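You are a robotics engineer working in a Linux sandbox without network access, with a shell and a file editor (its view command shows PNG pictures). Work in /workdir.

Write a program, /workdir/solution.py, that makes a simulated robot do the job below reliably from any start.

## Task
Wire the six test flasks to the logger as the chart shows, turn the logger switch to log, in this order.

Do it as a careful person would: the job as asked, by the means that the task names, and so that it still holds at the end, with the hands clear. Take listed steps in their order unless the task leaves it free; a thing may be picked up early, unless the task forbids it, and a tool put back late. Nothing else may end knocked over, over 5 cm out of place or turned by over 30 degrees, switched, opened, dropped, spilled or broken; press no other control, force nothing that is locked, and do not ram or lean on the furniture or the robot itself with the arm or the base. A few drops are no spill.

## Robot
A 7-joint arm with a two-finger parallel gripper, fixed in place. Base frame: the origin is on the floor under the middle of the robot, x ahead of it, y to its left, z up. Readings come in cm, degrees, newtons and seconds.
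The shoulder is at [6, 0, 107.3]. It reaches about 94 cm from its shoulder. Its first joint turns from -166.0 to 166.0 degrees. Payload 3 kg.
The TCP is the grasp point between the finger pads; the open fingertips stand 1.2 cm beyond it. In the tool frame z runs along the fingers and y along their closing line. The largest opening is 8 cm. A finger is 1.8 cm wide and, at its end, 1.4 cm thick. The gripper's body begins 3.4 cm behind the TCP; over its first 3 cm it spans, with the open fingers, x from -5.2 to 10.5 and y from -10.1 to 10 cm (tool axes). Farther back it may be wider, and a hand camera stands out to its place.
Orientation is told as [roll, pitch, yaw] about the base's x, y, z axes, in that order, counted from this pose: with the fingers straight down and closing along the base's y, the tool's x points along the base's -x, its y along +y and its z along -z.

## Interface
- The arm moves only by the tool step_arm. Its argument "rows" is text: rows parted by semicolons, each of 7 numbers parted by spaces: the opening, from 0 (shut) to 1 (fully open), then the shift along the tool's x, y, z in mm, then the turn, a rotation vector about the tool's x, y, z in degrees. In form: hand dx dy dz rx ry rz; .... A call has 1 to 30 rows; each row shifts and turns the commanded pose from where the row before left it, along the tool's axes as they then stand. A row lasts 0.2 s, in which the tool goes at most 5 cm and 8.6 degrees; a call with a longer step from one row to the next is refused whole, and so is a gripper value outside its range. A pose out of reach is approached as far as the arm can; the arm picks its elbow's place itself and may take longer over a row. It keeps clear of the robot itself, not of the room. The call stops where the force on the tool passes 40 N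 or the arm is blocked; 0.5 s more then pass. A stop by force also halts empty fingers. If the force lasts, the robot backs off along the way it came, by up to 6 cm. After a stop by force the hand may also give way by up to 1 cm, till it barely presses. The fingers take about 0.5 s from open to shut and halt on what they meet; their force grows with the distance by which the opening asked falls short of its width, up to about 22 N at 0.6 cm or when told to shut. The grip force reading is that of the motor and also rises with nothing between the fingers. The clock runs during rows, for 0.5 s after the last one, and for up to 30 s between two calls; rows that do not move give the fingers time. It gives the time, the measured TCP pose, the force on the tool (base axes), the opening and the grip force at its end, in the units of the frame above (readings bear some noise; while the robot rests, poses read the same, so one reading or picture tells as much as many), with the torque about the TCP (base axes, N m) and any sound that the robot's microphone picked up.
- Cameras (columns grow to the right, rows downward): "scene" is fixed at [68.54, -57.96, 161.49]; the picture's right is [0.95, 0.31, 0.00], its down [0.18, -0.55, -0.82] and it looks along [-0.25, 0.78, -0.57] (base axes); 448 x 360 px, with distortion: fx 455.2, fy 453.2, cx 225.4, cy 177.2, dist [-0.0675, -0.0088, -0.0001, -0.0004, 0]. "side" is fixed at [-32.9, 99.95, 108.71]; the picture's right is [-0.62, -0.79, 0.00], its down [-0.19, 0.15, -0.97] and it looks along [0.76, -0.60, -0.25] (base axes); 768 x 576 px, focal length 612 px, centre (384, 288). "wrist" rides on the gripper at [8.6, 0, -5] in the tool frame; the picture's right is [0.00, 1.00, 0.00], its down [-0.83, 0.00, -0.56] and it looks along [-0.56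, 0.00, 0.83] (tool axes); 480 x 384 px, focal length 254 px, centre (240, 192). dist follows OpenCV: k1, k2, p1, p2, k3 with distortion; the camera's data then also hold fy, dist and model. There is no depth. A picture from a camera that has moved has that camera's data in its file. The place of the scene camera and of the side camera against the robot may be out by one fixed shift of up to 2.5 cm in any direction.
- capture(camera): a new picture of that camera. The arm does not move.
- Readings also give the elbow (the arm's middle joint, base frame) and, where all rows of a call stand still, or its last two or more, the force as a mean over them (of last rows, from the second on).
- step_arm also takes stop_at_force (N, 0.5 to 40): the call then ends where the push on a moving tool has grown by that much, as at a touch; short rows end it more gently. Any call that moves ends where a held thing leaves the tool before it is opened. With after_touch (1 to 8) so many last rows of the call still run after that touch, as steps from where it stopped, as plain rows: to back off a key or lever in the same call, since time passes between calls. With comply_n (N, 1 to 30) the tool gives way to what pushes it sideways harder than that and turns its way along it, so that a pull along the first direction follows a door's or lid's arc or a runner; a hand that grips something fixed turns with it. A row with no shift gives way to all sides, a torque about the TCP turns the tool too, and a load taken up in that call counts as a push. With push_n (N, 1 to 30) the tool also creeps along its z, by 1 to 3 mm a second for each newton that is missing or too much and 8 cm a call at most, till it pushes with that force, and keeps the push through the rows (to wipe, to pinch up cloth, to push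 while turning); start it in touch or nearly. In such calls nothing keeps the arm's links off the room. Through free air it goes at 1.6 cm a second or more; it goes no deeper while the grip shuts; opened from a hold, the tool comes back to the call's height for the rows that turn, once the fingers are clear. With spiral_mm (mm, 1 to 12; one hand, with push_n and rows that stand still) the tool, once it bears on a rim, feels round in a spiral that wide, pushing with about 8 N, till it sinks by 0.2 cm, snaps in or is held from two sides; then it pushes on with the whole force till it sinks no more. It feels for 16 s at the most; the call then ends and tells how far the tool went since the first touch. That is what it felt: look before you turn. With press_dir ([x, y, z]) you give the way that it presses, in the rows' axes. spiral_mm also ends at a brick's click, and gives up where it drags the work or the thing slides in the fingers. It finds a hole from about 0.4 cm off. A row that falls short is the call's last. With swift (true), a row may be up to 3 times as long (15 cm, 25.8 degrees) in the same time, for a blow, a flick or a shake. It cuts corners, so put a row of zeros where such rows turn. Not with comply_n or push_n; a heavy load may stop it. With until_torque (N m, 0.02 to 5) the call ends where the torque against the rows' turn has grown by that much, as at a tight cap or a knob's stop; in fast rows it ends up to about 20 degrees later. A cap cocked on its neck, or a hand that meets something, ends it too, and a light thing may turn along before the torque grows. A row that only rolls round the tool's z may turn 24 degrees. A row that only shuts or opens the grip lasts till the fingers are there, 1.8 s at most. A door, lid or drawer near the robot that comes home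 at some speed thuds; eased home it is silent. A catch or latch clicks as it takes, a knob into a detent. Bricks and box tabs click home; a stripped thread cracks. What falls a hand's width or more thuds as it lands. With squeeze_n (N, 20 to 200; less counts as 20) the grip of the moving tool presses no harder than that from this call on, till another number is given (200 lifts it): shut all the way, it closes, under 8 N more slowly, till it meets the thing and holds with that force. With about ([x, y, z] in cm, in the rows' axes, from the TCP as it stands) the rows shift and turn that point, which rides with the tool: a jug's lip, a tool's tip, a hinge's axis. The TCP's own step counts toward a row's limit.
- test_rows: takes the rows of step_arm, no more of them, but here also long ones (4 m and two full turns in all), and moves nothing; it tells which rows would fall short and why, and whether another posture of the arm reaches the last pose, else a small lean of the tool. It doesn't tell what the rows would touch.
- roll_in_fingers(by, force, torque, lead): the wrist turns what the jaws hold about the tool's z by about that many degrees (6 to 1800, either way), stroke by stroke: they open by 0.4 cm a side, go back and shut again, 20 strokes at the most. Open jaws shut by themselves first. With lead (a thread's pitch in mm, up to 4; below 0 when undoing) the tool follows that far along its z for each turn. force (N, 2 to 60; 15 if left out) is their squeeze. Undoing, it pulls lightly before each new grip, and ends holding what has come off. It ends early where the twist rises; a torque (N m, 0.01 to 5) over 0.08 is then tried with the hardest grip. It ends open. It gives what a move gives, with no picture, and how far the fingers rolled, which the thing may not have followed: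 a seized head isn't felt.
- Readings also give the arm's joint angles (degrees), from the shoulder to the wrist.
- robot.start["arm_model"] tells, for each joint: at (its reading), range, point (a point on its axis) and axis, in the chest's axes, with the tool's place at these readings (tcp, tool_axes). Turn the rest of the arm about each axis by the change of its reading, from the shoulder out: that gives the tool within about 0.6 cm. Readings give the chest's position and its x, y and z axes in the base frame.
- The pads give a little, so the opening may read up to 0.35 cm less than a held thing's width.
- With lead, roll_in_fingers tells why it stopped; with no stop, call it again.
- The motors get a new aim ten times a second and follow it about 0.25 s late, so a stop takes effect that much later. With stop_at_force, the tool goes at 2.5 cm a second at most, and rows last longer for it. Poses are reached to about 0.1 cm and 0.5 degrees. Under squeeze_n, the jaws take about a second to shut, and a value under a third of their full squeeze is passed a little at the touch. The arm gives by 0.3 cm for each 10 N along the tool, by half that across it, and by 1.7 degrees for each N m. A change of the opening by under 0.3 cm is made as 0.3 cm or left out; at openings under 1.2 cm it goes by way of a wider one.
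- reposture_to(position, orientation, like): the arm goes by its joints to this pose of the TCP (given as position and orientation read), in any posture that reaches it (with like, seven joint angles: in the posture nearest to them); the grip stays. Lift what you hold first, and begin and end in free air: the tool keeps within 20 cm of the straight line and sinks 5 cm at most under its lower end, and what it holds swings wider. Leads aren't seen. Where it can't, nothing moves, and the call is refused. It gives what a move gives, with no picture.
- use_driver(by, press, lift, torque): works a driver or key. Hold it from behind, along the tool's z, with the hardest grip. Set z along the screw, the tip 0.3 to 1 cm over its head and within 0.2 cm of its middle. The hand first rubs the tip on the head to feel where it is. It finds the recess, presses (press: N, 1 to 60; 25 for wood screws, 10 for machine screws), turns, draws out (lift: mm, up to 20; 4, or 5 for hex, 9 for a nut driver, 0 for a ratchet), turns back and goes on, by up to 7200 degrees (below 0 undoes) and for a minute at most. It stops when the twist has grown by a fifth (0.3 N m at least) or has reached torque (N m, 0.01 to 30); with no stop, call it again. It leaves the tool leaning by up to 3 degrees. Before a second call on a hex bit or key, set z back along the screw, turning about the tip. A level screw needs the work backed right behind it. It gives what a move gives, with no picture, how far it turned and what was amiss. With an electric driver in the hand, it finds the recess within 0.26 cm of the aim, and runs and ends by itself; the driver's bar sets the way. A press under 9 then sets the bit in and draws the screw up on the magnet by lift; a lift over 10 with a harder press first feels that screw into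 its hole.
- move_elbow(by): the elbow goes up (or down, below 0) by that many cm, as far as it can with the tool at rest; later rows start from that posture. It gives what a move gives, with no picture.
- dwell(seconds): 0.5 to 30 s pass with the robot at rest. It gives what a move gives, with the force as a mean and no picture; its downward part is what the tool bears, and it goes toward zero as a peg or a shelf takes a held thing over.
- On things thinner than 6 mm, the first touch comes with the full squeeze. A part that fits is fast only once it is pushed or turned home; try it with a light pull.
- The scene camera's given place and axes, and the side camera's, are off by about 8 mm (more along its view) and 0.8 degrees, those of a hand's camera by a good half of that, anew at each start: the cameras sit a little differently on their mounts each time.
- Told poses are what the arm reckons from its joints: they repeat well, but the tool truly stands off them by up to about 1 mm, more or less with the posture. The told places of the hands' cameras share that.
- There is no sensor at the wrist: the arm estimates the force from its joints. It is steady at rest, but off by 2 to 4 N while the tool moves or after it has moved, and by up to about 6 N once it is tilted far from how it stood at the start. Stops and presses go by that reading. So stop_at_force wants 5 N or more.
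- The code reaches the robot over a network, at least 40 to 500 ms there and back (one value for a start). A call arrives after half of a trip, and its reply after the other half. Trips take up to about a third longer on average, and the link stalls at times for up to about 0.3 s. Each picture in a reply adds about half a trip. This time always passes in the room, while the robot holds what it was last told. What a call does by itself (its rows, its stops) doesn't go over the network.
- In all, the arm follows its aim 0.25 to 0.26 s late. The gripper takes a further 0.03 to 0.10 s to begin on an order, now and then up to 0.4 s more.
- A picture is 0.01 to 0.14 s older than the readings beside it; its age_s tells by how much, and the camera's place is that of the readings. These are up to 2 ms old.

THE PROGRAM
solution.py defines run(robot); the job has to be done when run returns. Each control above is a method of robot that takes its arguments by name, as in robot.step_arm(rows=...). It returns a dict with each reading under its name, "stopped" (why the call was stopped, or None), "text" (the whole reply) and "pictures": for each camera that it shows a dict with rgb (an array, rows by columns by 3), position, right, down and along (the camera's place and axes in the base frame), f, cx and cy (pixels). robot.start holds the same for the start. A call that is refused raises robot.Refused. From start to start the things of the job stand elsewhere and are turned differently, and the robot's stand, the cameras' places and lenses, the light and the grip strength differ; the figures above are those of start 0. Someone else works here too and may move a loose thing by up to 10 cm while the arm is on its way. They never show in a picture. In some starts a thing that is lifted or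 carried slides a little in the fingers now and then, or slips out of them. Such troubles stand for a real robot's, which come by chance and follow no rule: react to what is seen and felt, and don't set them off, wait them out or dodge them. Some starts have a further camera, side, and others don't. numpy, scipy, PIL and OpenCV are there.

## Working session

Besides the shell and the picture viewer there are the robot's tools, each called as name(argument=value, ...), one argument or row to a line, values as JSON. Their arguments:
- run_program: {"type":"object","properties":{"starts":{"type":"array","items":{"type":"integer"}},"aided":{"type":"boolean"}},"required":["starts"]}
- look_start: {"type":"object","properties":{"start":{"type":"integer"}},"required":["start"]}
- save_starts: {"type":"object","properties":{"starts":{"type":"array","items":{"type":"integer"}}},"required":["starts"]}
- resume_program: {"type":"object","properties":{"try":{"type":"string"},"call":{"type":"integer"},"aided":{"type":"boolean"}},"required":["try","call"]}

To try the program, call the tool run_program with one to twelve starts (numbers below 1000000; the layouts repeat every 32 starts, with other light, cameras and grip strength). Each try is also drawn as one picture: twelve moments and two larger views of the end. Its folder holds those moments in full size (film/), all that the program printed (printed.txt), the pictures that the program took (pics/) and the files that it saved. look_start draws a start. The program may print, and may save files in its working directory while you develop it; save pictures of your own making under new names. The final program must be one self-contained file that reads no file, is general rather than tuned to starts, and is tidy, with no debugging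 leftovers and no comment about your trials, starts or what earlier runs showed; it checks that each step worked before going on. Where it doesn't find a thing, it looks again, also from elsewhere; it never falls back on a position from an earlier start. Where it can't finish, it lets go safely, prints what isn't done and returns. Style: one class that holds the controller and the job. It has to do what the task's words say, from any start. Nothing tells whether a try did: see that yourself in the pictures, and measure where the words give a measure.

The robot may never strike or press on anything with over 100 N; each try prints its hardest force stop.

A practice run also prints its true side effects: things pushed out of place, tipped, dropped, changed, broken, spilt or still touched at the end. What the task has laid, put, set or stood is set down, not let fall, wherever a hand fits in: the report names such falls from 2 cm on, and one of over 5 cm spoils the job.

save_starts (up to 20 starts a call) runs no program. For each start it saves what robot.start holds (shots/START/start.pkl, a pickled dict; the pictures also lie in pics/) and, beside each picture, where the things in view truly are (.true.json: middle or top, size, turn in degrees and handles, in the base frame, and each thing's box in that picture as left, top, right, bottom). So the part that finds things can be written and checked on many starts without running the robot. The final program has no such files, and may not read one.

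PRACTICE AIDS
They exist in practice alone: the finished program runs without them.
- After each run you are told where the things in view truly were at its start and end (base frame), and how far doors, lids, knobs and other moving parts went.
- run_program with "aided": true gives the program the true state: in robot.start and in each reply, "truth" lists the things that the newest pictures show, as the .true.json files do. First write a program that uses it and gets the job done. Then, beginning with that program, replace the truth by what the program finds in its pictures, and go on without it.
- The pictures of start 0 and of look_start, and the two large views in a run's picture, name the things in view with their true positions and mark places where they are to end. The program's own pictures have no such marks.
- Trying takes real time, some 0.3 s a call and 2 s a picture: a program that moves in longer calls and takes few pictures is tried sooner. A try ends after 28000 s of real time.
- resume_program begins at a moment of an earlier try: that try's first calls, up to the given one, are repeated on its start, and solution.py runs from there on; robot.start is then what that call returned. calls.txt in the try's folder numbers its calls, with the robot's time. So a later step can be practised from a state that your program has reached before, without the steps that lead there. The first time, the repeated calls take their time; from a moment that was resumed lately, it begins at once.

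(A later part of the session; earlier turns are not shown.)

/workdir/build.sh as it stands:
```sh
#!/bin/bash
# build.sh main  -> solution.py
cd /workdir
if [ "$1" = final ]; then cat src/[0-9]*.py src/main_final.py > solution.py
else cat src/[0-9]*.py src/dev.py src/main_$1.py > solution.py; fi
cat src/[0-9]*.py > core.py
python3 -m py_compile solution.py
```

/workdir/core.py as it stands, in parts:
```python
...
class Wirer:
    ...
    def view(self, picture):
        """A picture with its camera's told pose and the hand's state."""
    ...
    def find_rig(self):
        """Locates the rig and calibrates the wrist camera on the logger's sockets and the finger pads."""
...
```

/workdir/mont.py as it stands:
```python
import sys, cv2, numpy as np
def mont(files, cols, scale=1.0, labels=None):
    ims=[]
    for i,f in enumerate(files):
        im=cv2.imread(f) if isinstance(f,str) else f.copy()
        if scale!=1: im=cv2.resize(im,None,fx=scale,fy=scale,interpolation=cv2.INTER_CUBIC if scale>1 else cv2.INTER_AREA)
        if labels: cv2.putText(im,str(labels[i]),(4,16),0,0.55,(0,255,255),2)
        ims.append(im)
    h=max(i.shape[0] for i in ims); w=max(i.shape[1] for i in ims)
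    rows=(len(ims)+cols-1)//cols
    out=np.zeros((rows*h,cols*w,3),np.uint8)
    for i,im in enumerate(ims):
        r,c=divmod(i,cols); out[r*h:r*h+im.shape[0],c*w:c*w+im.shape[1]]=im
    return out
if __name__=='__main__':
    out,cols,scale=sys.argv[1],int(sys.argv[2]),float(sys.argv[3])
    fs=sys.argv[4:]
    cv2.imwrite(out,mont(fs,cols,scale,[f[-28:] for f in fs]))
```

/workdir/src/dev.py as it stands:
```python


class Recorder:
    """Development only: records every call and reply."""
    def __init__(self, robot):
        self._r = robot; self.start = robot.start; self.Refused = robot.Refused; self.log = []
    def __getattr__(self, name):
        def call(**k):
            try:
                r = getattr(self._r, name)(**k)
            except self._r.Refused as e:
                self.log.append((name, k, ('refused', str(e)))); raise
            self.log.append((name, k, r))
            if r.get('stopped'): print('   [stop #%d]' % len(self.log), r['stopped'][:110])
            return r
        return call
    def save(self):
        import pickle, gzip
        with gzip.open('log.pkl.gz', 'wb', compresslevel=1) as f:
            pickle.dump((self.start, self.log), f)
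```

run_program(
  starts=[0,2,6,9,12,13,16,18,22,23,29,30],
)

```text
start 0: the program ran to its end; ended at 38 s after 35 calls; force stops 0; side effects: none; picture: runs/005_start0/film.png
truly, at the start (base frame, cm): red lead middle [13.0, 52.9, 71.7]; red plug middle [10.5, 76.7, 73.6], turned -48.0 degrees; red plug middle [36.7, 47.1, 73.6], turned -48.0 degrees; yellow lead middle [20.4, 59.5, 73.2]; yellow plug middle [16.4, 78.3, 73.6], turned -42.0 degrees; yellow plug middle [39.2, 57.2, 73.6], turned -40.0 degrees; green lead middle [21.9, 57.3, 73.5]; green plug middle [14.0, 69.5, 73.7], turned -19.0 degrees; green plug middle [35.6, 60.7, 73.6], turned -21.0 degrees; blue lead middle [54.4, 26.9, 73.3]; blue plug middle [68.5, 28.4, 73.6], turned -31.0 degrees; blue plug middle [49.0, 40.0, 73.6], turned -31.0 degrees; white lead middle [51.8, 27.6, 73.2]; white plug middle [70.8, 24.3, 73.6], turned -46.0 degrees; white plug middle [49.2, 46.7, 73.6], turned -46.0 degrees; orange lead middle [48.2, 27.6, 73.2]
truly, at the end (base frame, cm): red lead middle [13.0, 52.9, 71.7]; red plug middle [10.5, 76.7, 73.6], turned -48.0 degrees; red plug middle [36.7, 47.1, 73.6], turned -48.0 degrees; yellow lead middle [20.4, 59.5, 73.2]; yellow plug middle [16.4, 78.3, 73.6], turned -42.0 degrees; yellow plug middle [39.2, 57.2, 73.6], turned -40.0 degrees; green lead middle [21.9, 57.3, 73.5]; green plug middle [14.0, 69.5, 73.7], turned -19.0 degrees; green plug middle [35.6, 60.7, 73.6], turned -21.0 degrees; blue lead middle [54.4, 26.9, 73.3]; blue plug middle [68.5, 28.4, 73.6], turned -31.0 degrees; blue plug middle [49.0, 40.0, 73.6], turned -31.0 degrees; white lead middle [51.8, 27.6, 73.2]; white plug middle [70.8, 24.3, 73.6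], turned -46.0 degrees; white plug middle [49.2, 46.7, 73.6], turned -46.0 degrees; orange lead middle [48.2, 27.6, 73.2]
rig [49.42 56.54 73.04 45.03] mount [-0.12  0.53  0.48  0.99  0.04  0.08] 5 res [0.37 0.79 1.01 1.11 0.42] J [42.9, 23.3, 11.1, 109.5, -8.4, 40.0, 14.0]
(-6, 0, 28) True [0.   0.05 0.09] 46.0 [53.1, 12.6, -3.4, 126.0, -32.9, 4.0, 37.1]
(-14, 33, 24) True [-0.    0.06  0.09] 65.3 [67.9, 39.3, 17.8, 76.5, -6.9, 72.2, 39.9]
(-14, 0, 24) True [-0.01 -0.06  0.02] 52.8 [42.5, 15.1, 12.0, 112.9, -2.1, 59.9, 10.4]
(-14, -33, 24) True [ 0.06 -0.03  0.06] 56.6 [25.5, 21.3, -2.7, 103.4, -2.1, 62.6, -21.1]
(2, 0, 22) True [0.05 0.04 0.15] 62.1 [46.0, 35.6, 8.0, 87.4, -7.4, 49.5, 11.4]

start 2: the program ran to its end; ended at 26 s after 22 calls; force stops 0; side effects: none; picture: runs/005_start2/film.png
truly, at the start (base frame, cm): red lead middle [36.9, 32.8, 72.0]; red plug middle [52.1, 51.5, 73.6], turned -93.0 degrees; red plug middle [49.7, 12.0, 73.6], turned -94.0 degrees; yellow lead middle [40.2, 29.9, 73.2]; yellow plug middle [47.6, 47.7, 73.6], turned -76.0 degrees; yellow plug middle [54.9, 17.5, 73.6], turned -76.0 degrees; green lead middle [49.2, 34.5, 73.3]; green plug middle [56.9, 46.4, 73.6], turned -86.0 degrees; green plug middle [58.4, 23.7, 73.6], turned -86.0 degrees; blue lead middle [48.5, -12.4, 73.3]; blue plug middle [55.0, -25.0, 73.6], turned -100.0 degrees; blue plug middle [58.7, -2.6, 73.7], turned -100.0 degrees; white lead middle [39.1, -12.2, 73.2]; white plug middle [47.7, -29.4, 73.6], turned -100.0 degrees; white plug middle [52.9, 1.2, 73.6], turned -100.0 degrees; orange lead middle [57.1, -18.2, 73.2]
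truly, at the end (base frame, cm): red lead middle [36.9, 32.8, 72.0]; red plug middle [52.1, 51.5, 73.6], turned -93.0 degrees; red plug middle [49.7, 12.0, 73.6], turned -94.0 degrees; yellow lead middle [40.2, 29.9, 73.2]; yellow plug middle [47.6, 47.7, 73.6], turned -76.0 degrees; yellow plug middle [54.9, 17.5, 73.6], turned -76.0 degrees; green lead middle [49.2, 34.5, 73.3]; green plug middle [56.9, 46.4, 73.6], turned -86.0 degrees; green plug middle [58.4, 23.7, 73.6], turned -86.0 degrees; blue lead middle [48.5, -12.4, 73.3]; blue plug middle [55.0, -25.0, 73.6], turned -100.0 degrees; blue plug middle [58.7, -2.6, 73.7], turned -100.0 degrees; white lead middle [39.1, -12.2, 73.2]; white plug middle [47.7, -29.4, 73.6], turned -100.0 degrees; white plug middle [52.9, 1.2, 73.6], turned -100.0 degrees; orange lead middle [57.1, -18.2, 73.2]
rig [64.93  9.95 72.97 -0.08] mount [ 0.44  0.4  -0.51  0.38 -0.73 -0.22] 5 res [0.2  0.52 0.48 0.61 0.19] J [-9.5, 6.8, 20.2, 134.4, -7.8, 31.6, 17.0]
(-6, 0, 28) True [ 0.01  0.04 -0.02] 34.7 [-18.3, -3.7, 21.8, 144.7, -56.4, 1.5, 60.1]
(-14, 33, 24) True [-0.02  0.09 -0.06] 56.7 [12.9, 25.4, 33.3, 103.0, -9.3, 61.5, 49.4]
(-14, 0, 24) True [-0.07 -0.03 -0.  ] 41.7 [-9.9, -3.2, 21.7, 136.8, 3.7, 53.9, 9.6]
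(-14, -33, 24) True [-0.05 -0.08 -0.02] 45.7 [-27.0, 3.8, 0.7, 128.5, -4.1, 55.0, -23.5]
(2, 0, 22) True [-0.01 -0.01 -0.  ] 50.7 [-11.8, 18.0, 21.9, 117.2, -12.5, 39.0, 18.1]

start 6: the program ran to its end; ended at 51 s after 35 calls; force stops 0; side effects: none; picture: runs/005_start6/film.png
truly, at the start (base frame, cm): red lead middle [-0.2, 55.9, 73.2]; red plug middle [-2.4, 80.1, 73.6], turned -49.0 degrees; red plug middle [23.5, 50.3, 73.6], turned -49.0 degrees; yellow lead middle [2.5, 57.3, 73.2]; yellow plug middle [1.2, 76.5, 73.6], turned -50.0 degrees; yellow plug middle [21.2, 52.7, 73.6], turned -50.0 degrees; green lead middle [11.5, 59.1, 73.3]; green plug middle [4.4, 71.3, 73.6], turned -23.0 degrees; green plug middle [25.3, 62.4, 73.6], turned -23.0 degrees; blue lead middle [27.3, 28.7, 73.5]; blue plug middle [41.3, 28.6, 73.6], turned -36.0 degrees; blue plug middle [23.1, 42.6, 73.6], turned -34.0 degrees; white lead middle [34.5, 23.8, 73.3]; white plug middle [51.4, 18.9, 73.6], turned -44.0 degrees; white plug middle [33.8, 44.2, 73.6], turned -48.0 degrees; orange lead middle [36.4, 23.3, 73.3]
truly, at the end (base frame, cm): red lead middle [-0.2, 55.9, 73.2]; red plug middle [-2.4, 80.1, 73.6], turned -49.0 degrees; red plug middle [23.5, 50.3, 73.6], turned -49.0 degrees; yellow lead middle [2.5, 57.3, 73.2]; yellow plug middle [1.2, 76.5, 73.6], turned -50.0 degrees; yellow plug middle [21.2, 52.7, 73.6], turned -50.0 degrees; green lead middle [11.5, 59.1, 73.3]; green plug middle [4.4, 71.3, 73.6], turned -23.0 degrees; green plug middle [25.3, 62.4, 73.6], turned -23.0 degrees; blue lead middle [27.3, 28.7, 73.5]; blue plug middle [41.3, 28.6, 73.6], turned -36.0 degrees; blue plug middle [23.1, 42.6, 73.6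], turned -34.0 degrees; white lead middle [34.5, 23.8, 73.3]; white plug middle [51.4, 18.9, 73.6], turned -44.0 degrees; white plug middle [33.8, 44.2, 73.6], turned -48.0 degrees; orange lead middle [36.4, 23.3, 73.3]
rig [35.35 56.59 72.98 45.13] mount [-0.01 -0.12 -1.11  0.35 -0.15 -0.22] 5 res [0.29 0.46 0.5  0.18 0.33] J [37.5, 14.1, 27.5, 125.1, -15.6, 35.7, 31.0]
(-6, 0, 28) True [-0.    0.09  0.05] 39.3 [42.8, 2.4, 17.5, 135.3, -63.2, 11.2, 74.1]
(-14, 33, 24) True [-0.02  0.03 -0.03] 64.2 [66.7, 41.1, 34.5, 79.9, -16.9, 70.9, 56.6]
(-14, 0, 24) True [-0.02 -0.03  0.07] 45.9 [32.9, 4.7, 33.9, 128.2, 0.4, 55.1, 21.5]
(-14, -33, 24) True [0.09 0.04 0.01] 44.4 [14.0, 1.6, 15.4, 131.2, -3.3, 54.8, -13.6]
(2, 0, 22) True [0.05 0.12 0.02] 54.6 [37.8, 25.4, 26.9, 107.3, -19.4, 43.8, 29.8]

start 9: the program ran to its end; ended at 35 s after 22 calls; force stops 0; side effects: none; picture: runs/005_start9/film.png
truly, at the start (base frame, cm): red lead middle [50.9, 30.9, 71.5]; red plug middle [63.1, 51.8, 73.6], turned -86.0 degrees; red plug middle [66.1, 12.4, 73.6], turned -86.0 degrees; yellow lead middle [56.3, 32.2, 73.2]; yellow plug middle [67.3, 48.1, 73.6], turned -88.0 degrees; yellow plug middle [68.1, 17.0, 73.6], turned -88.0 degrees; green lead middle [60.0, 33.8, 73.3]; green plug middle [70.9, 42.9, 73.6], turned -103.0 degrees; green plug middle [65.6, 20.8, 73.6], turned -103.0 degrees; blue lead middle [61.2, -13.1, 73.3]; blue plug middle [70.8, -23.5, 73.6], turned -84.0 degrees; blue plug middle [68.4, -0.9, 73.6], turned -84.0 degrees; white lead middle [58.4, -12.3, 73.2]; white plug middle [69.3, -28.2, 73.6], turned -92.0 degrees; white plug middle [70.2, 2.9, 73.6], turned -92.0 degrees; orange lead middle [52.1, -18.0, 72.6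]
truly, at the end (base frame, cm): red lead middle [50.9, 30.9, 71.5]; red plug middle [63.1, 51.8, 73.6], turned -86.0 degrees; red plug middle [66.1, 12.4, 73.6], turned -86.0 degrees; yellow lead middle [56.3, 32.2, 73.2]; yellow plug middle [67.3, 48.1, 73.6], turned -88.0 degrees; yellow plug middle [68.1, 17.0, 73.6], turned -88.0 degrees; green lead middle [60.0, 33.8, 73.3]; green plug middle [70.9, 42.9, 73.6], turned -103.0 degrees; green plug middle [65.6, 20.8, 73.6], turned -103.0 degrees; blue lead middle [61.2, -13.1, 73.3]; blue plug middle [70.8, -23.5, 73.6], turned -84.0 degrees; blue plug middle [68.4, -0.9, 73.6], turned -84.0 degrees; white lead middle [58.4, -12.3, 73.2]; white plug middle [69.3, -28.2, 73.6], turned -92.0 degrees; white plug middle [70.2, 2.9, 73.6], turned -92.0 degrees; orange lead middle [52.1, -18.0, 72.6]
rig [ 7.994e+01  9.880e+00  7.293e+01 -6.000e-02] mount [0.05 0.47 0.74 0.31 0.34 0.02] 5 res [0.19 0.64 0.8  0.67 0.37] J [11.1, 28.2, -2.9, 101.2, -0.1, 42.7, 9.0]
(-6, 0, 28) True [-0.06  0.01  0.03] 49.3 [21.3, 17.7, -14.7, 120.4, -14.7, 5.0, 23.2]
(-14, 33, 24) True [-0.06  0.02  0.05] 68.3 [33.0, 45.9, 2.4, 63.3, 2.8, 77.6, 34.3]
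(-14, 0, 24) True [-0.07 -0.04 -0.02] 56.0 [12.9, 20.4, -4.3, 104.9, 3.2, 62.8, 7.3]
(-14, -33, 24) True [-0.06 -0.02 -0.02] 59.3 [-6.9, 27.0, -15.8, 95.9, 4.6, 65.8, -23.6]
(2, 0, 22) True [-0.06 -0.02  0.12] 65.4 [11.7, 42.0, -5.6, 76.5, 3.1, 53.8, 6.3]

start 12: the program ran to its end; ended at 25 s after 22 calls; force stops 0; side effects: none; picture: runs/005_start12/film.png
truly, at the start (base frame, cm): red lead middle [33.4, 26.9, 73.0]; red plug middle [45.7, 47.8, 73.6], turned -85.0 degrees; red plug middle [49.3, 8.5, 73.6], turned -85.0 degrees; yellow lead middle [35.1, 31.6, 73.2]; yellow plug middle [50.0, 43.9, 73.6], turned -104.0 degrees; yellow plug middle [42.3, 13.7, 73.6], turned -104.0 degrees; green lead middle [39.7, 24.3, 73.3]; green plug middle [43.8, 37.8, 73.6], turned -70.0 degrees; green plug middle [51.5, 16.5, 73.6], turned -70.0 degrees; blue lead middle [41.2, -15.2, 73.3]; blue plug middle [46.8, -28.2, 73.6], turned -104.0 degrees; blue plug middle [52.2, -6.2, 73.6], turned -104.0 degrees; white lead middle [38.3, -17.6, 73.2]; white plug middle [49.0, -33.7, 73.6], turned -92.0 degrees; white plug middle [50.3, -2.6, 73.6], turned -92.0 degrees; orange lead middle [36.2, -18.3, 73.2]
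truly, at the end (base frame, cm): red lead middle [33.4, 26.9, 73.0]; red plug middle [45.7, 47.8, 73.6], turned -85.0 degrees; red plug middle [49.3, 8.5, 73.6], turned -85.0 degrees; yellow lead middle [35.1, 31.6, 73.2]; yellow plug middle [50.0, 43.9, 73.6], turned -104.0 degrees; yellow plug middle [42.3, 13.7, 73.6], turned -104.0 degrees; green lead middle [39.7, 24.3, 73.3]; green plug middle [43.8, 37.8, 73.6], turned -70.0 degrees; green plug middle [51.5, 16.5, 73.6], turned -70.0 degrees; blue lead middle [41.2, -15.2, 73.3]; blue plug middle [46.8, -28.2, 73.6], turned -104.0 degrees; blue plug middle [52.2, -6.2, 73.6], turned -104.0 degrees; white lead middle [38.3, -17.6, 73.2]; white plug middle [49.0, -33.7, 73.6], turned -92.0 degrees; white plug middle [50.3, -2.6, 73.6], turned -92.0 degrees; orange lead middle [36.2, -18.3, 73.2]
rig [60.01  5.12 73.09  0.26] mount [-0.03 -0.24  0.79  0.05  0.25 -0.3 ] 5 res [0.29 0.8  1.27 0.4  1.03] J [8.2, -2.0, -2.1, 145.1, -2.3, 29.1, 8.1]
(-6, 0, 28) True [-0.01  0.02 -0.02] 29.0 [-11.2, -13.3, 12.5, 159.0, -26.2, -4.2, 28.5]
(-14, 33, 24) True [-0.13  0.01  0.  ] 49.8 [21.7, 10.8, 21.3, 120.1, 1.7, 55.5, 41.7]
(-14, 0, 24) True [-0.08 -0.03 -0.06] 36.3 [3.6, -12.4, 3.2, 147.1, 2.2, 53.1, 5.0]
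(-14, -33, 24) True [ 0.06  0.08 -0.04] 44.0 [-14.9, 1.1, -18.6, 131.9, -5.0, 53.7, -30.4]
(2, 0, 22) True [-0.05  0.04  0.08] 45.2 [2.7, 8.3, 2.7, 129.6, -1.9, 34.1, 6.3]

start 13: the program ran to its end; ended at 27 s after 22 calls; force stops 0; side effects: none; picture: runs/005_start13/film.png
truly, at the start (base frame, cm): red lead middle [-0.9, 53.5, 73.2]; red plug middle [-3.1, 77.7, 73.6], turned -49.0 degrees; red plug middle [22.8, 47.8, 73.6], turned -49.0 degrees; yellow lead middle [-2.6, 44.8, 72.4]; yellow plug middle [1.3, 63.8, 73.7], turned -62.0 degrees; yellow plug middle [14.0, 35.4, 73.6], turned -66.0 degrees; green lead middle [2.8, 58.1, 73.3]; green plug middle [0.1, 72.1, 73.6], turned -43.0 degrees; green plug middle [16.8, 56.7, 73.6], turned -43.0 degrees; blue lead middle [32.7, 23.7, 73.3]; blue plug middle [46.7, 21.3, 73.6], turned -46.0 degrees; blue plug middle [31.0, 37.8, 73.6], turned -46.0 degrees; white lead middle [30.6, 19.9, 73.3]; white plug middle [50.2, 18.4, 73.6], turned -42.0 degrees; white plug middle [26.4, 37.9, 73.7], turned -45.0 degrees; orange lead middle [29.2, 23.3, 73.3]
truly, at the end (base frame, cm): red lead middle [-0.9, 53.5, 73.2]; red plug middle [-3.1, 77.7, 73.6], turned -49.0 degrees; red plug middle [22.8, 47.8, 73.6], turned -49.0 degrees; yellow lead middle [-2.6, 44.8, 72.4]; yellow plug middle [1.3, 63.8, 73.7], turned -62.0 degrees; yellow plug middle [14.0, 35.4, 73.6], turned -66.0 degrees; green lead middle [2.8, 58.1, 73.3]; green plug middle [0.1, 72.1, 73.6], turned -43.0 degrees; green plug middle [16.8, 56.7, 73.6], turned -43.0 degrees; blue lead middle [32.7, 23.7, 73.3]; blue plug middle [46.7, 21.3, 73.6], turned -46.0 degrees; blue plug middle [31.0, 37.8, 73.6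], turned -46.0 degrees; white lead middle [30.6, 19.9, 73.3]; white plug middle [50.2, 18.4, 73.6], turned -42.0 degrees; white plug middle [26.4, 37.9, 73.7], turned -45.0 degrees; orange lead middle [29.2, 23.3, 73.3]
rig [31.78 53.03 72.93 45.22] mount [ 0.32  0.42  1.43  0.08 -0.13  0.21] 5 res [0.46 0.24 0.44 0.3  0.87] J [16.5, 8.9, 49.5, 134.9, -17.8, 32.8, 34.7]
(-6, 0, 28) True [-0.05 -0.06  0.02] 34.7 [5.0, -10.2, 56.6, 146.3, -48.8, 4.2, 66.6]
(-14, 33, 24) True [ 0.03 -0.01 -0.05] 60.8 [54.1, 41.6, 52.5, 90.6, -27.6, 68.6, 66.6]
(-14, 0, 24) True [ 0.03 -0.02 -0.  ] 41.4 [-4.8, -11.1, 72.9, 136.9, 16.8, 54.8, 11.2]
(-14, -33, 24) True [ 0.07  0.04 -0.04] 39.7 [-18.5, -8.7, 46.0, 140.6, 4.5, 52.9, -21.4]
(2, 0, 22) True [ 0.04 -0.04  0.11] 49.9 [11.7, 26.1, 54.8, 117.6, -35.2, 44.0, 42.3]

start 16: the program ran to its end; ended at 49 s after 48 calls; force stops 0; side effects: none; picture: runs/005_start16/film.png
truly, at the start (base frame, cm): red lead middle [30.3, 17.9, 73.2]; red plug middle [23.7, 41.4, 73.6], turned -39.0 degrees; red plug middle [54.6, 16.8, 73.6], turned -39.0 degrees; yellow lead middle [30.8, 34.8, 73.3]; yellow plug middle [33.4, 54.7, 73.6], turned -64.0 degrees; yellow plug middle [47.0, 26.7, 73.6], turned -64.0 degrees; green lead middle [39.5, 22.9, 73.3]; green plug middle [34.8, 36.2, 73.6], turned -34.0 degrees; green plug middle [53.6, 23.6, 73.6], turned -34.0 degrees; blue lead middle [69.2, -12.6, 73.4]; blue plug middle [82.2, -8.5, 73.6], turned -18.0 degrees; blue plug middle [62.7, -0.4, 73.6], turned -25.0 degrees; white lead middle [64.3, -9.0, 73.3]; white plug middle [83.0, -13.9, 73.6], turned -50.0 degrees; white plug middle [63.2, 10.1, 73.6], turned -52.0 degrees; orange lead middle [64.0,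 -7.8, 73.3]
truly, at the end (base frame, cm): red lead middle [30.3, 17.9, 73.2]; red plug middle [23.7, 41.4, 73.6], turned -39.0 degrees; red plug middle [54.6, 16.8, 73.6], turned -39.0 degrees; yellow lead middle [30.8, 34.8, 73.3]; yellow plug middle [33.4, 54.7, 73.6], turned -64.0 degrees; yellow plug middle [47.0, 26.7, 73.6], turned -64.0 degrees; green lead middle [39.5, 22.9, 73.3]; green plug middle [34.8, 36.2, 73.6], turned -34.0 degrees; green plug middle [53.6, 23.6, 73.6], turned -34.0 degrees; blue lead middle [69.2, -12.6, 73.4]; blue plug middle [82.2, -8.5, 73.6], turned -18.0 degrees; blue plug middle [62.7, -0.4, 73.6], turned -25.0 degrees; white lead middle [64.3, -9.0, 73.3]; white plug middle [83.0, -13.9, 73.6], turned -50.0 degrees; white plug middle [63.2, 10.1, 73.6], turned -52.0 degrees; orange lead middle [64.0, -7.8, 73.3]
rig [63.68 21.16 73.07 44.78] mount [-0.01  0.07  0.01  0.29 -0.35  0.2 ] 5 res [0.51 0.91 0.6  0.34 0.61] J [81.3, 22.6, -65.1, 127.6, 37.7, 41.2, -54.0]
(-6, 0, 28) True [-0.07  0.11  0.05] 38.0 [83.6, -3.2, -63.3, 138.9, 58.8, 14.2, -79.6]
(-14, 33, 24) True [-0.19  0.04 -0.09] 38.4 [60.9, -8.9, -6.3, 143.5, 0.0, 53.0, 10.0]
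(-14, 0, 24) True [-0.08  0.02 -0.06] 44.3 [40.2, 1.3, -25.8, 131.8, -4.2, 53.7, -27.7]
(-14, -33, 24) True [0.11 0.02 0.01] 65.9 [11.8, 43.3, -28.9, 73.7, 13.5, 72.0, -60.5]
(2, 0, 22) True [-0.03  0.05  0.04] 52.4 [42.6, 20.6, -23.3, 113.4, 16.8, 41.4, -35.8]

start 18: the program ran to its end; ended at 27 s after 22 calls; force stops 0; side effects: none; picture: runs/005_start18/film.png
truly, at the start (base frame, cm): red lead middle [20.4, 46.0, 72.0]; red plug middle [10.9, 70.9, 73.6], turned -21.0 degrees; red plug middle [42.3, 46.4, 73.6], turned -30.0 degrees; yellow lead middle [23.0, 46.0, 73.2]; yellow plug middle [23.1, 65.3, 73.6], turned -54.0 degrees; yellow plug middle [41.2, 40.0, 73.6], turned -53.0 degrees; green lead middle [33.7, 52.1, 73.3]; green plug middle [29.1, 64.9, 73.6], turned -32.0 degrees; green plug middle [48.5, 53.1, 73.6], turned -34.0 degrees; blue lead middle [55.3, 26.1, 73.3]; blue plug middle [68.8, 21.9, 73.6], turned -54.0 degrees; blue plug middle [55.4, 40.2, 73.6], turned -54.0 degrees; white lead middle [52.1, 21.8, 73.2]; white plug middle [70.9, 17.5, 73.6], turned -49.0 degrees; white plug middle [50.6, 41.0, 73.6], turned -49.0 degrees; orange lead middle [52.4, 20.2, 73.2]
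truly, at the end (base frame, cm): red lead middle [20.4, 46.0, 72.0]; red plug middle [10.9, 70.9, 73.6], turned -21.0 degrees; red plug middle [42.3, 46.4, 73.6], turned -30.0 degrees; yellow lead middle [23.0, 46.0, 73.2]; yellow plug middle [23.1, 65.3, 73.6], turned -54.0 degrees; yellow plug middle [41.2, 40.0, 73.6], turned -53.0 degrees; green lead middle [33.7, 52.1, 73.3]; green plug middle [29.1, 64.9, 73.6], turned -32.0 degrees; green plug middle [48.5, 53.1, 73.6], turned -34.0 degrees; blue lead middle [55.3, 26.1, 73.3]; blue plug middle [68.8, 21.9, 73.6], turned -54.0 degrees; blue plug middle [55.4, 40.2, 73.6], turned -54.0 degrees; white lead middle [52.1, 21.8, 73.2]; white plug middle [70.9, 17.5, 73.6], turned -49.0 degrees; white plug middle [50.6, 41.0, 73.6], turned -49.0 degrees; orange lead middle [52.4, 20.2, 73.2]
rig [52.88 52.9  72.89 44.81] mount [-0.03 -0.09  1.02  0.44  0.11  0.08] 5 res [0.4  0.82 1.1  0.72 0.41] J [59.1, 22.4, -10.7, 111.2, 5.2, 38.8, 1.0]
(-6, 0, 28) True [-0.06  0.02 -0.  ] 45.3 [63.9, 12.1, -15.4, 129.4, -1.9, 1.1, 7.1]
(-14, 33, 24) True [-0.03  0.02  0.01] 62.5 [82.8, 32.5, -6.9, 86.2, 8.4, 68.6, 28.7]
(-14, 0, 24) True [-0.07 -0.02 -0.04] 52.1 [65.6, 14.5, -17.3, 114.5, 5.8, 59.6, 0.6]
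(-14, -33, 24) True [ 0.06  0.05 -0.  ] 58.3 [44.1, 27.3, -29.1, 98.8, 10.3, 64.5, -32.7]
(2, 0, 22) True [-0.01  0.04 -0.01] 61.5 [62.3, 35.5, -16.9, 89.5, 12.3, 48.7, -3.4]

start 22: the program ran to its end; ended at 30 s after 22 calls; force stops 0; side effects: none; picture: runs/005_start22/film.png
truly, at the start (base frame, cm): red lead middle [13.1, 54.0, 72.5]; red plug middle [11.1, 78.2, 73.6], turned -50.0 degrees; red plug middle [36.7, 48.1, 73.6], turned -50.0 degrees; yellow lead middle [14.8, 55.2, 73.2]; yellow plug middle [13.0, 74.4, 73.6], turned -48.0 degrees; yellow plug middle [33.7, 51.2, 73.6], turned -48.0 degrees; green lead middle [19.1, 56.4, 73.3]; green plug middle [16.2, 70.3, 73.6], turned -41.0 degrees; green plug middle [33.2, 55.3, 73.6], turned -41.0 degrees; blue lead middle [53.2, 31.3, 73.3]; blue plug middle [66.6, 26.8, 73.6], turned -55.0 degrees; blue plug middle [53.8, 45.5, 73.6], turned -55.0 degrees; white lead middle [49.9, 26.3, 73.2]; white plug middle [68.9, 23.3, 73.6], turned -45.0 degrees; white plug middle [47.0, 45.4, 73.6], turned -45.0 degrees; orange lead middle [46.8, 25.5, 73.2]
truly, at the end (base frame, cm): red lead middle [13.1, 54.0, 72.5]; red plug middle [11.1, 78.2, 73.6], turned -50.0 degrees; red plug middle [36.7, 48.1, 73.6], turned -50.0 degrees; yellow lead middle [14.8, 55.2, 73.2]; yellow plug middle [13.0, 74.4, 73.6], turned -48.0 degrees; yellow plug middle [33.7, 51.2, 73.6], turned -48.0 degrees; green lead middle [19.1, 56.4, 73.3]; green plug middle [16.2, 70.3, 73.6], turned -41.0 degrees; green plug middle [33.2, 55.3, 73.6], turned -41.0 degrees; blue lead middle [53.2, 31.3, 73.3]; blue plug middle [66.6, 26.8, 73.6], turned -55.0 degrees; blue plug middle [53.8,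 45.5, 73.6], turned -55.0 degrees; white lead middle [49.9, 26.3, 73.2]; white plug middle [68.9, 23.3, 73.6], turned -45.0 degrees; white plug middle [47.0, 45.4, 73.6], turned -45.0 degrees; orange lead middle [46.8, 25.5, 73.2]
rig [49.46 56.61 73.07 44.97] mount [-0.06  0.16 -0.92 -0.49  0.44  0.13] 5 res [0.27 0.5  0.52 0.74 0.28] J [29.2, 25.4, 25.9, 109.0, -18.0, 41.1, 20.2]
(-6, 0, 28) True [ 0.05  0.02 -0.01] 46.1 [38.4, 13.3, 11.0, 124.2, -43.9, 6.7, 45.5]
(-14, 33, 24) True [-0.04  0.04 -0.01] 65.4 [59.6, 41.9, 29.8, 76.1, -15.1, 73.1, 44.3]
(-14, 0, 24) True [ 0.02  0.07 -0.04] 52.9 [29.3, 16.7, 26.4, 112.6, -6.8, 60.3, 14.2]
(-14, -33, 24) True [ 0.08  0.01 -0.05] 56.6 [10.3, 22.0, 14.3, 103.2, -8.9, 63.2, -16.4]
(2, 0, 22) True [0.02 0.06 0.07] 62.2 [36.1, 37.3, 20.6, 86.9, -17.2, 50.8, 17.0]

start 23: the program ran to its end; ended at 24 s after 22 calls; force stops 0; side effects: none; picture: runs/005_start23/film.png
truly, at the start (base frame, cm): red lead middle [19.9, 52.2, 73.2]; red plug middle [16.9, 76.4, 73.6], turned -47.0 degrees; red plug middle [43.8, 47.5, 73.6], turned -47.0 degrees; yellow lead middle [19.7, 51.9, 73.2]; yellow plug middle [17.9, 71.0, 73.6], turned -49.0 degrees; yellow plug middle [38.5, 47.6, 73.6], turned -49.0 degrees; green lead middle [28.6, 54.2, 73.3]; green plug middle [24.2, 67.6, 73.6], turned -35.0 degrees; green plug middle [42.7, 54.6, 73.6], turned -35.0 degrees; blue lead middle [54.3, 19.8, 73.3]; blue plug middle [68.5, 19.3, 73.6], turned -39.0 degrees; blue plug middle [50.8, 33.6, 73.6], turned -39.0 degrees; white lead middle [52.1, 21.1, 73.2]; white plug middle [70.8, 16.4, 73.6], turned -50.0 degrees; white plug middle [51.0, 40.4, 73.6], turned -51.0 degrees; orange lead middle [51.2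, 17.7, 73.2]
truly, at the end (base frame, cm): red lead middle [19.9, 52.2, 73.2]; red plug middle [16.9, 76.4, 73.6], turned -47.0 degrees; red plug middle [43.8, 47.5, 73.6], turned -47.0 degrees; yellow lead middle [19.7, 51.9, 73.2]; yellow plug middle [17.9, 71.0, 73.6], turned -49.0 degrees; yellow plug middle [38.5, 47.6, 73.6], turned -49.0 degrees; green lead middle [28.6, 54.2, 73.3]; green plug middle [24.2, 67.6, 73.6], turned -35.0 degrees; green plug middle [42.7, 54.6, 73.6], turned -35.0 degrees; blue lead middle [54.3, 19.8, 73.3]; blue plug middle [68.5, 19.3, 73.6], turned -39.0 degrees; blue plug middle [50.8, 33.6, 73.6], turned -39.0 degrees; white lead middle [52.1, 21.1, 73.2]; white plug middle [70.8, 16.4, 73.6], turned -50.0 degrees; white plug middle [51.0, 40.4, 73.6], turned -51.0 degrees; orange lead middle [51.2, 17.7, 73.2]
rig [53.02 52.97 72.99 44.92] mount [-0.24  0.04  1.19  0.25 -0.25  0.03] 5 res [1.07 0.65 1.23 1.15 1.  ] J [33.8, 23.0, 15.8, 110.7, -10.2, 39.4, 10.8]
(-6, 0, 28) True [-0.03 -0.01  0.02] 45.4 [40.9, 12.1, 4.6, 127.8, -27.3, 2.5, 27.0]
(-14, 33, 24) True [ 0.02 -0.05  0.06] 62.6 [61.0, 33.9, 20.5, 86.1, -7.4, 68.6, 37.3]
(-14, 0, 24) True [ 0.01 -0.04  0.06] 52.3 [36.2, 14.4, 13.5, 114.1, -2.8, 59.7, 6.3]
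(-14, -33, 24) True [-0.04 -0.03  0.05] 58.5 [16.8, 24.7, 2.4, 98.2, -4.7, 64.4, -23.5]
(2, 0, 22) True [ 0.01 -0.    0.13] 61.6 [40.4, 35.0, 9.9, 88.5, -8.1, 49.4, 8.2]

start 29: the program ran to its end; ended at 25 s after 22 calls; force stops 0; side effects: none; picture: runs/005_start29/film.png
truly, at the start (base frame, cm): red lead middle [9.0, 57.1, 73.2]; red plug middle [7.5, 81.4, 73.6], turned -50.0 degrees; red plug middle [32.6, 50.9, 73.6], turned -52.0 degrees; yellow lead middle [7.4, 55.3, 73.4]; yellow plug middle [5.8, 74.2, 73.6], turned -54.0 degrees; yellow plug middle [25.9, 50.4, 73.6], turned -49.0 degrees; green lead middle [15.3, 62.0, 73.3]; green plug middle [13.1, 76.0, 73.6], turned -45.0 degrees; green plug middle [29.3, 60.0, 73.6], turned -45.0 degrees; blue lead middle [42.7, 28.6, 73.3]; blue plug middle [54.8, 21.2, 73.6], turned -68.0 degrees; blue plug middle [46.4, 42.3, 73.6], turned -68.0 degrees; white lead middle [41.4, 23.8, 73.2]; white plug middle [60.2, 19.6, 73.6], turned -49.0 degrees; white plug middle [39.8, 43.0, 73.6], turned -49.0 degrees; orange lead middle [40.1, 36.9, 73.5]
truly, at the end (base frame, cm): red lead middle [9.0, 57.1, 73.2]; red plug middle [7.5, 81.4, 73.6], turned -50.0 degrees; red plug middle [32.6, 50.9, 73.6], turned -52.0 degrees; yellow lead middle [7.4, 55.3, 73.4]; yellow plug middle [5.8, 74.2, 73.6], turned -54.0 degrees; yellow plug middle [25.9, 50.4, 73.6], turned -49.0 degrees; green lead middle [15.3, 62.0, 73.3]; green plug middle [13.1, 76.0, 73.6], turned -45.0 degrees; green plug middle [29.3, 60.0, 73.6], turned -45.0 degrees; blue lead middle [42.7, 28.6, 73.3]; blue plug middle [54.8, 21.2, 73.6], turned -68.0 degrees; blue plug middle [46.4, 42.3, 73.6],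 turned -68.0 degrees; white lead middle [41.4, 23.8, 73.2]; white plug middle [60.2, 19.6, 73.6], turned -49.0 degrees; white plug middle [39.8, 43.0, 73.6], turned -49.0 degrees; orange lead middle [40.1, 36.9, 73.5]
rig [42.38 56.5  72.98 45.18] mount [ 0.02 -0.1  -1.64  0.55  0.39 -0.03] 5 res [0.32 0.82 0.99 1.02 0.41] J [39.6, 18.3, 19.7, 118.1, -13.2, 37.9, 23.0]
(-6, 0, 28) True [ 0.04  0.09 -0.01] 42.2 [49.0, 7.3, 4.8, 130.7, -53.6, 7.1, 59.7]
(-14, 33, 24) True [ 0.    0.05 -0.01] 64.3 [68.0, 38.5, 24.6, 80.1, -10.4, 70.3, 47.5]
(-14, 0, 24) True [-0.    0.04 -0.04] 49.0 [40.4, 9.4, 19.9, 121.7, -1.2, 57.0, 15.7]
(-14, -33, 24) True [ 0.03 -0.07  0.02] 50.4 [20.6, 11.2, 5.2, 118.4, -4.1, 58.0, -17.0]
(2, 0, 22) True [ 0.03 -0.03 -0.04] 58.0 [42.8, 29.3, 16.3, 99.2, -13.5, 45.4, 20.4]

start 30: the program ran to its end; ended at 36 s after 35 calls; force stops 0; side effects: none; picture: runs/005_start30/film.png
truly, at the start (base frame, cm): red lead middle [31.5, 38.5, 71.7]; red plug middle [45.3, 58.5, 73.6], turned -90.0 degrees; red plug middle [45.4, 19.0, 73.6], turned -90.0 degrees; yellow lead middle [37.0, 38.6, 73.2]; yellow plug middle [49.4, 53.3, 73.6], turned -94.0 degrees; yellow plug middle [47.3, 22.3, 73.6], turned -94.0 degrees; green lead middle [42.2, 31.6, 73.3]; green plug middle [43.0, 45.7, 73.6], turned -57.0 degrees; green plug middle [55.5, 26.8, 73.6], turned -57.0 degrees; blue lead middle [38.4, -8.9, 73.4]; blue plug middle [48.6, -18.8, 73.6], turned -82.0 degrees; blue plug middle [45.2, 3.3, 73.7], turned -83.0 degrees; white lead middle [42.3, 3.1, 73.2]; white plug middle [49.7, -14.7, 73.6], turned -103.0 degrees; white plug middle [57.0, 15.5, 73.6], turned -104.0 degrees; orange lead middle [32.7, -5.7, 72.4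]
truly, at the end (base frame, cm): red lead middle [31.5, 38.5, 71.7]; red plug middle [45.3, 58.5, 73.6], turned -90.0 degrees; red plug middle [45.4, 19.0, 73.6], turned -90.0 degrees; yellow lead middle [37.0, 38.6, 73.2]; yellow plug middle [49.4, 53.3, 73.6], turned -94.0 degrees; yellow plug middle [47.3, 22.3, 73.6], turned -94.0 degrees; green lead middle [42.2, 31.6, 73.3]; green plug middle [43.0, 45.7, 73.6], turned -57.0 degrees; green plug middle [55.5, 26.8, 73.6], turned -57.0 degrees; blue lead middle [38.4, -8.9, 73.4]; blue plug middle [48.6, -18.8, 73.6], turned -82.0 degrees; blue plug middle [45.2, 3.3, 73.7], turned -83.0 degrees; white lead middle [42.3, 3.1, 73.2]; white plug middle [49.7, -14.7, 73.6], turned -103.0 degrees; white plug middle [57.0, 15.5, 73.6], turned -104.0 degrees; orange lead middle [32.7, -5.7, 72.4]
rig [59.95 15.05 72.99  0.13] mount [-0.33  0.37 -0.11  0.35  0.17 -0.19] 5 res [0.24 0.47 0.52 0.36 0.15] J [4.0, 1.2, 13.6, 141.1, -5.7, 30.4, 22.5]
(-6, 0, 28) True [ 0.02 -0.    0.02] 31.5 [-15.8, -11.2, 27.0, 150.9, -56.2, 3.1, 67.7]
(-14, 33, 24) True [-0.03 -0.05 -0.02] 56.6 [19.6, 25.1, 32.8, 103.4, -8.1, 60.5, 54.6]
(-14, 0, 24) True [ 0.01 -0.04 -0.02] 38.4 [-1.6, -9.0, 21.2, 143.0, 7.5, 53.2, 14.0]
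(-14, -33, 24) True [ 0.07 -0.01  0.07] 39.5 [-20.1, -6.5, -3.1, 140.8, -4.4, 53.1, -20.4]
(2, 0, 22) True [ 0.02 -0.05  0.06] 47.0 [-1.3, 11.6, 16.7, 125.7, -8.9, 35.8, 21.5]
```

```bash
cd /workdir; ls runs
```

```text
003_start1
004_start1
005_start0
005_start12
005_start13
005_start16
005_start18
005_start2
005_start22
005_start23
005_start29
005_start30
005_start6
005_start9
```

```bash
cd /workdir
cat > rp.py <<'E'
import pickle,gzip,numpy as np,cv2
from types import SimpleNamespace
from core import *
from mont import mont
def load(run): return pickle.load(gzip.open(f'runs/{run}/log.pkl.gz','rb'))
class End(BaseException): pass
class Replay:
    class Refused(Exception): pass
    def __init__(s,run): s.start,s.log=load(run); s.i=0
    def __getattr__(s,name):
        def call(**k):
            if s.i>=len(s.log): raise End('end of log')
            n,kk,r=s.log[s.i]
            if n!=name: raise End(f'diverged at {s.i}: {name} vs {n}')
            s.i+=1
            if isinstance(r,tuple): raise s.Refused(r[1])
            return r
        return call
def views(run,w=None):
    start,log=load(run); w=w or Wirer(SimpleNamespace(start=start)); out=[]
    for i,(n,k,r) in enumerate(log):
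        if isinstance(r,tuple): continue
        if n=='capture':
            v=w.view(r['pictures'][k['camera']]); v.on_hand=k['camera']=='wrist'; v.call=i+1; v.truth=r.get('truth'); out.append(v)
        else: w.reading=r
    return w,out
def calibrated(run):
    r=Replay(run); w=Wirer(r); w.sightings=w.find_rig(); n=r.i
    w,vs=views(run,w)
    return w,[v for v in vs if v.call>n]
def bgr(v): return np.ascontiguousarray(np.clip(v.rgb[...,::-1],0,255).astype(np.uint8))
E
cat > t5.py <<'E'
from rp import *
S=[0,2,6,9,12,13,16,18,22,23,29,30]
old=Wirer.adjust
def adj(s,a,b):
    e=old(s,a,b); print('%.2f'%e,end=' '); return e
Wirer.adjust=adj
D={}
for s in S:
    print('\n',s,end=': '); w,vs=calibrated(f'005_start{s}'); w.robot=None; D[s]=(w,vs)
ims=[bgr(D[s][1][k])[:290] for s in S[:8] for k in (3,2,1)]
cv2.imwrite('v/a.png',mont([bgr(D[s][1][2])[:290] for s in S],4,1,S))
cv2.imwrite('v/b.png',mont([bgr(D[s][1][k]) for s in (0,2,22,9) for k in (0,4)],4,1))
E
python3 t5.py
```

```text
 0: 0.13 0.93 1.12 1.10 1.07 0.14 0.50 0.76 0.75 0.73 
 2: 0.12 0.64 0.73 0.72 0.70 
 6: 0.17 0.50 1.50 1.46 1.41 0.15 0.47 0.58 0.57 0.55 
 9: 0.13 1.00 0.86 0.83 0.81 
 12: 0.14 0.44 0.63 0.62 0.62 
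 13: 0.18 0.67 0.99 0.96 0.95 
 16: 0.14 0.93 1.22 1.18 1.15 0.15 0.56 1.40 1.36 1.32 0.15 0.22 0.65 0.63 0.62 
 18: 0.15 0.94 0.93 0.91 0.89 
 22: 0.11 0.24 0.83 0.81 0.79 
 23: 0.14 0.49 0.52 0.55 0.56 
 29: 0.17 0.61 0.56 0.56 0.55 
 30: 0.14 0.29 1.13 1.10 1.07 0.10 0.37 0.72 0.71 0.69 
```

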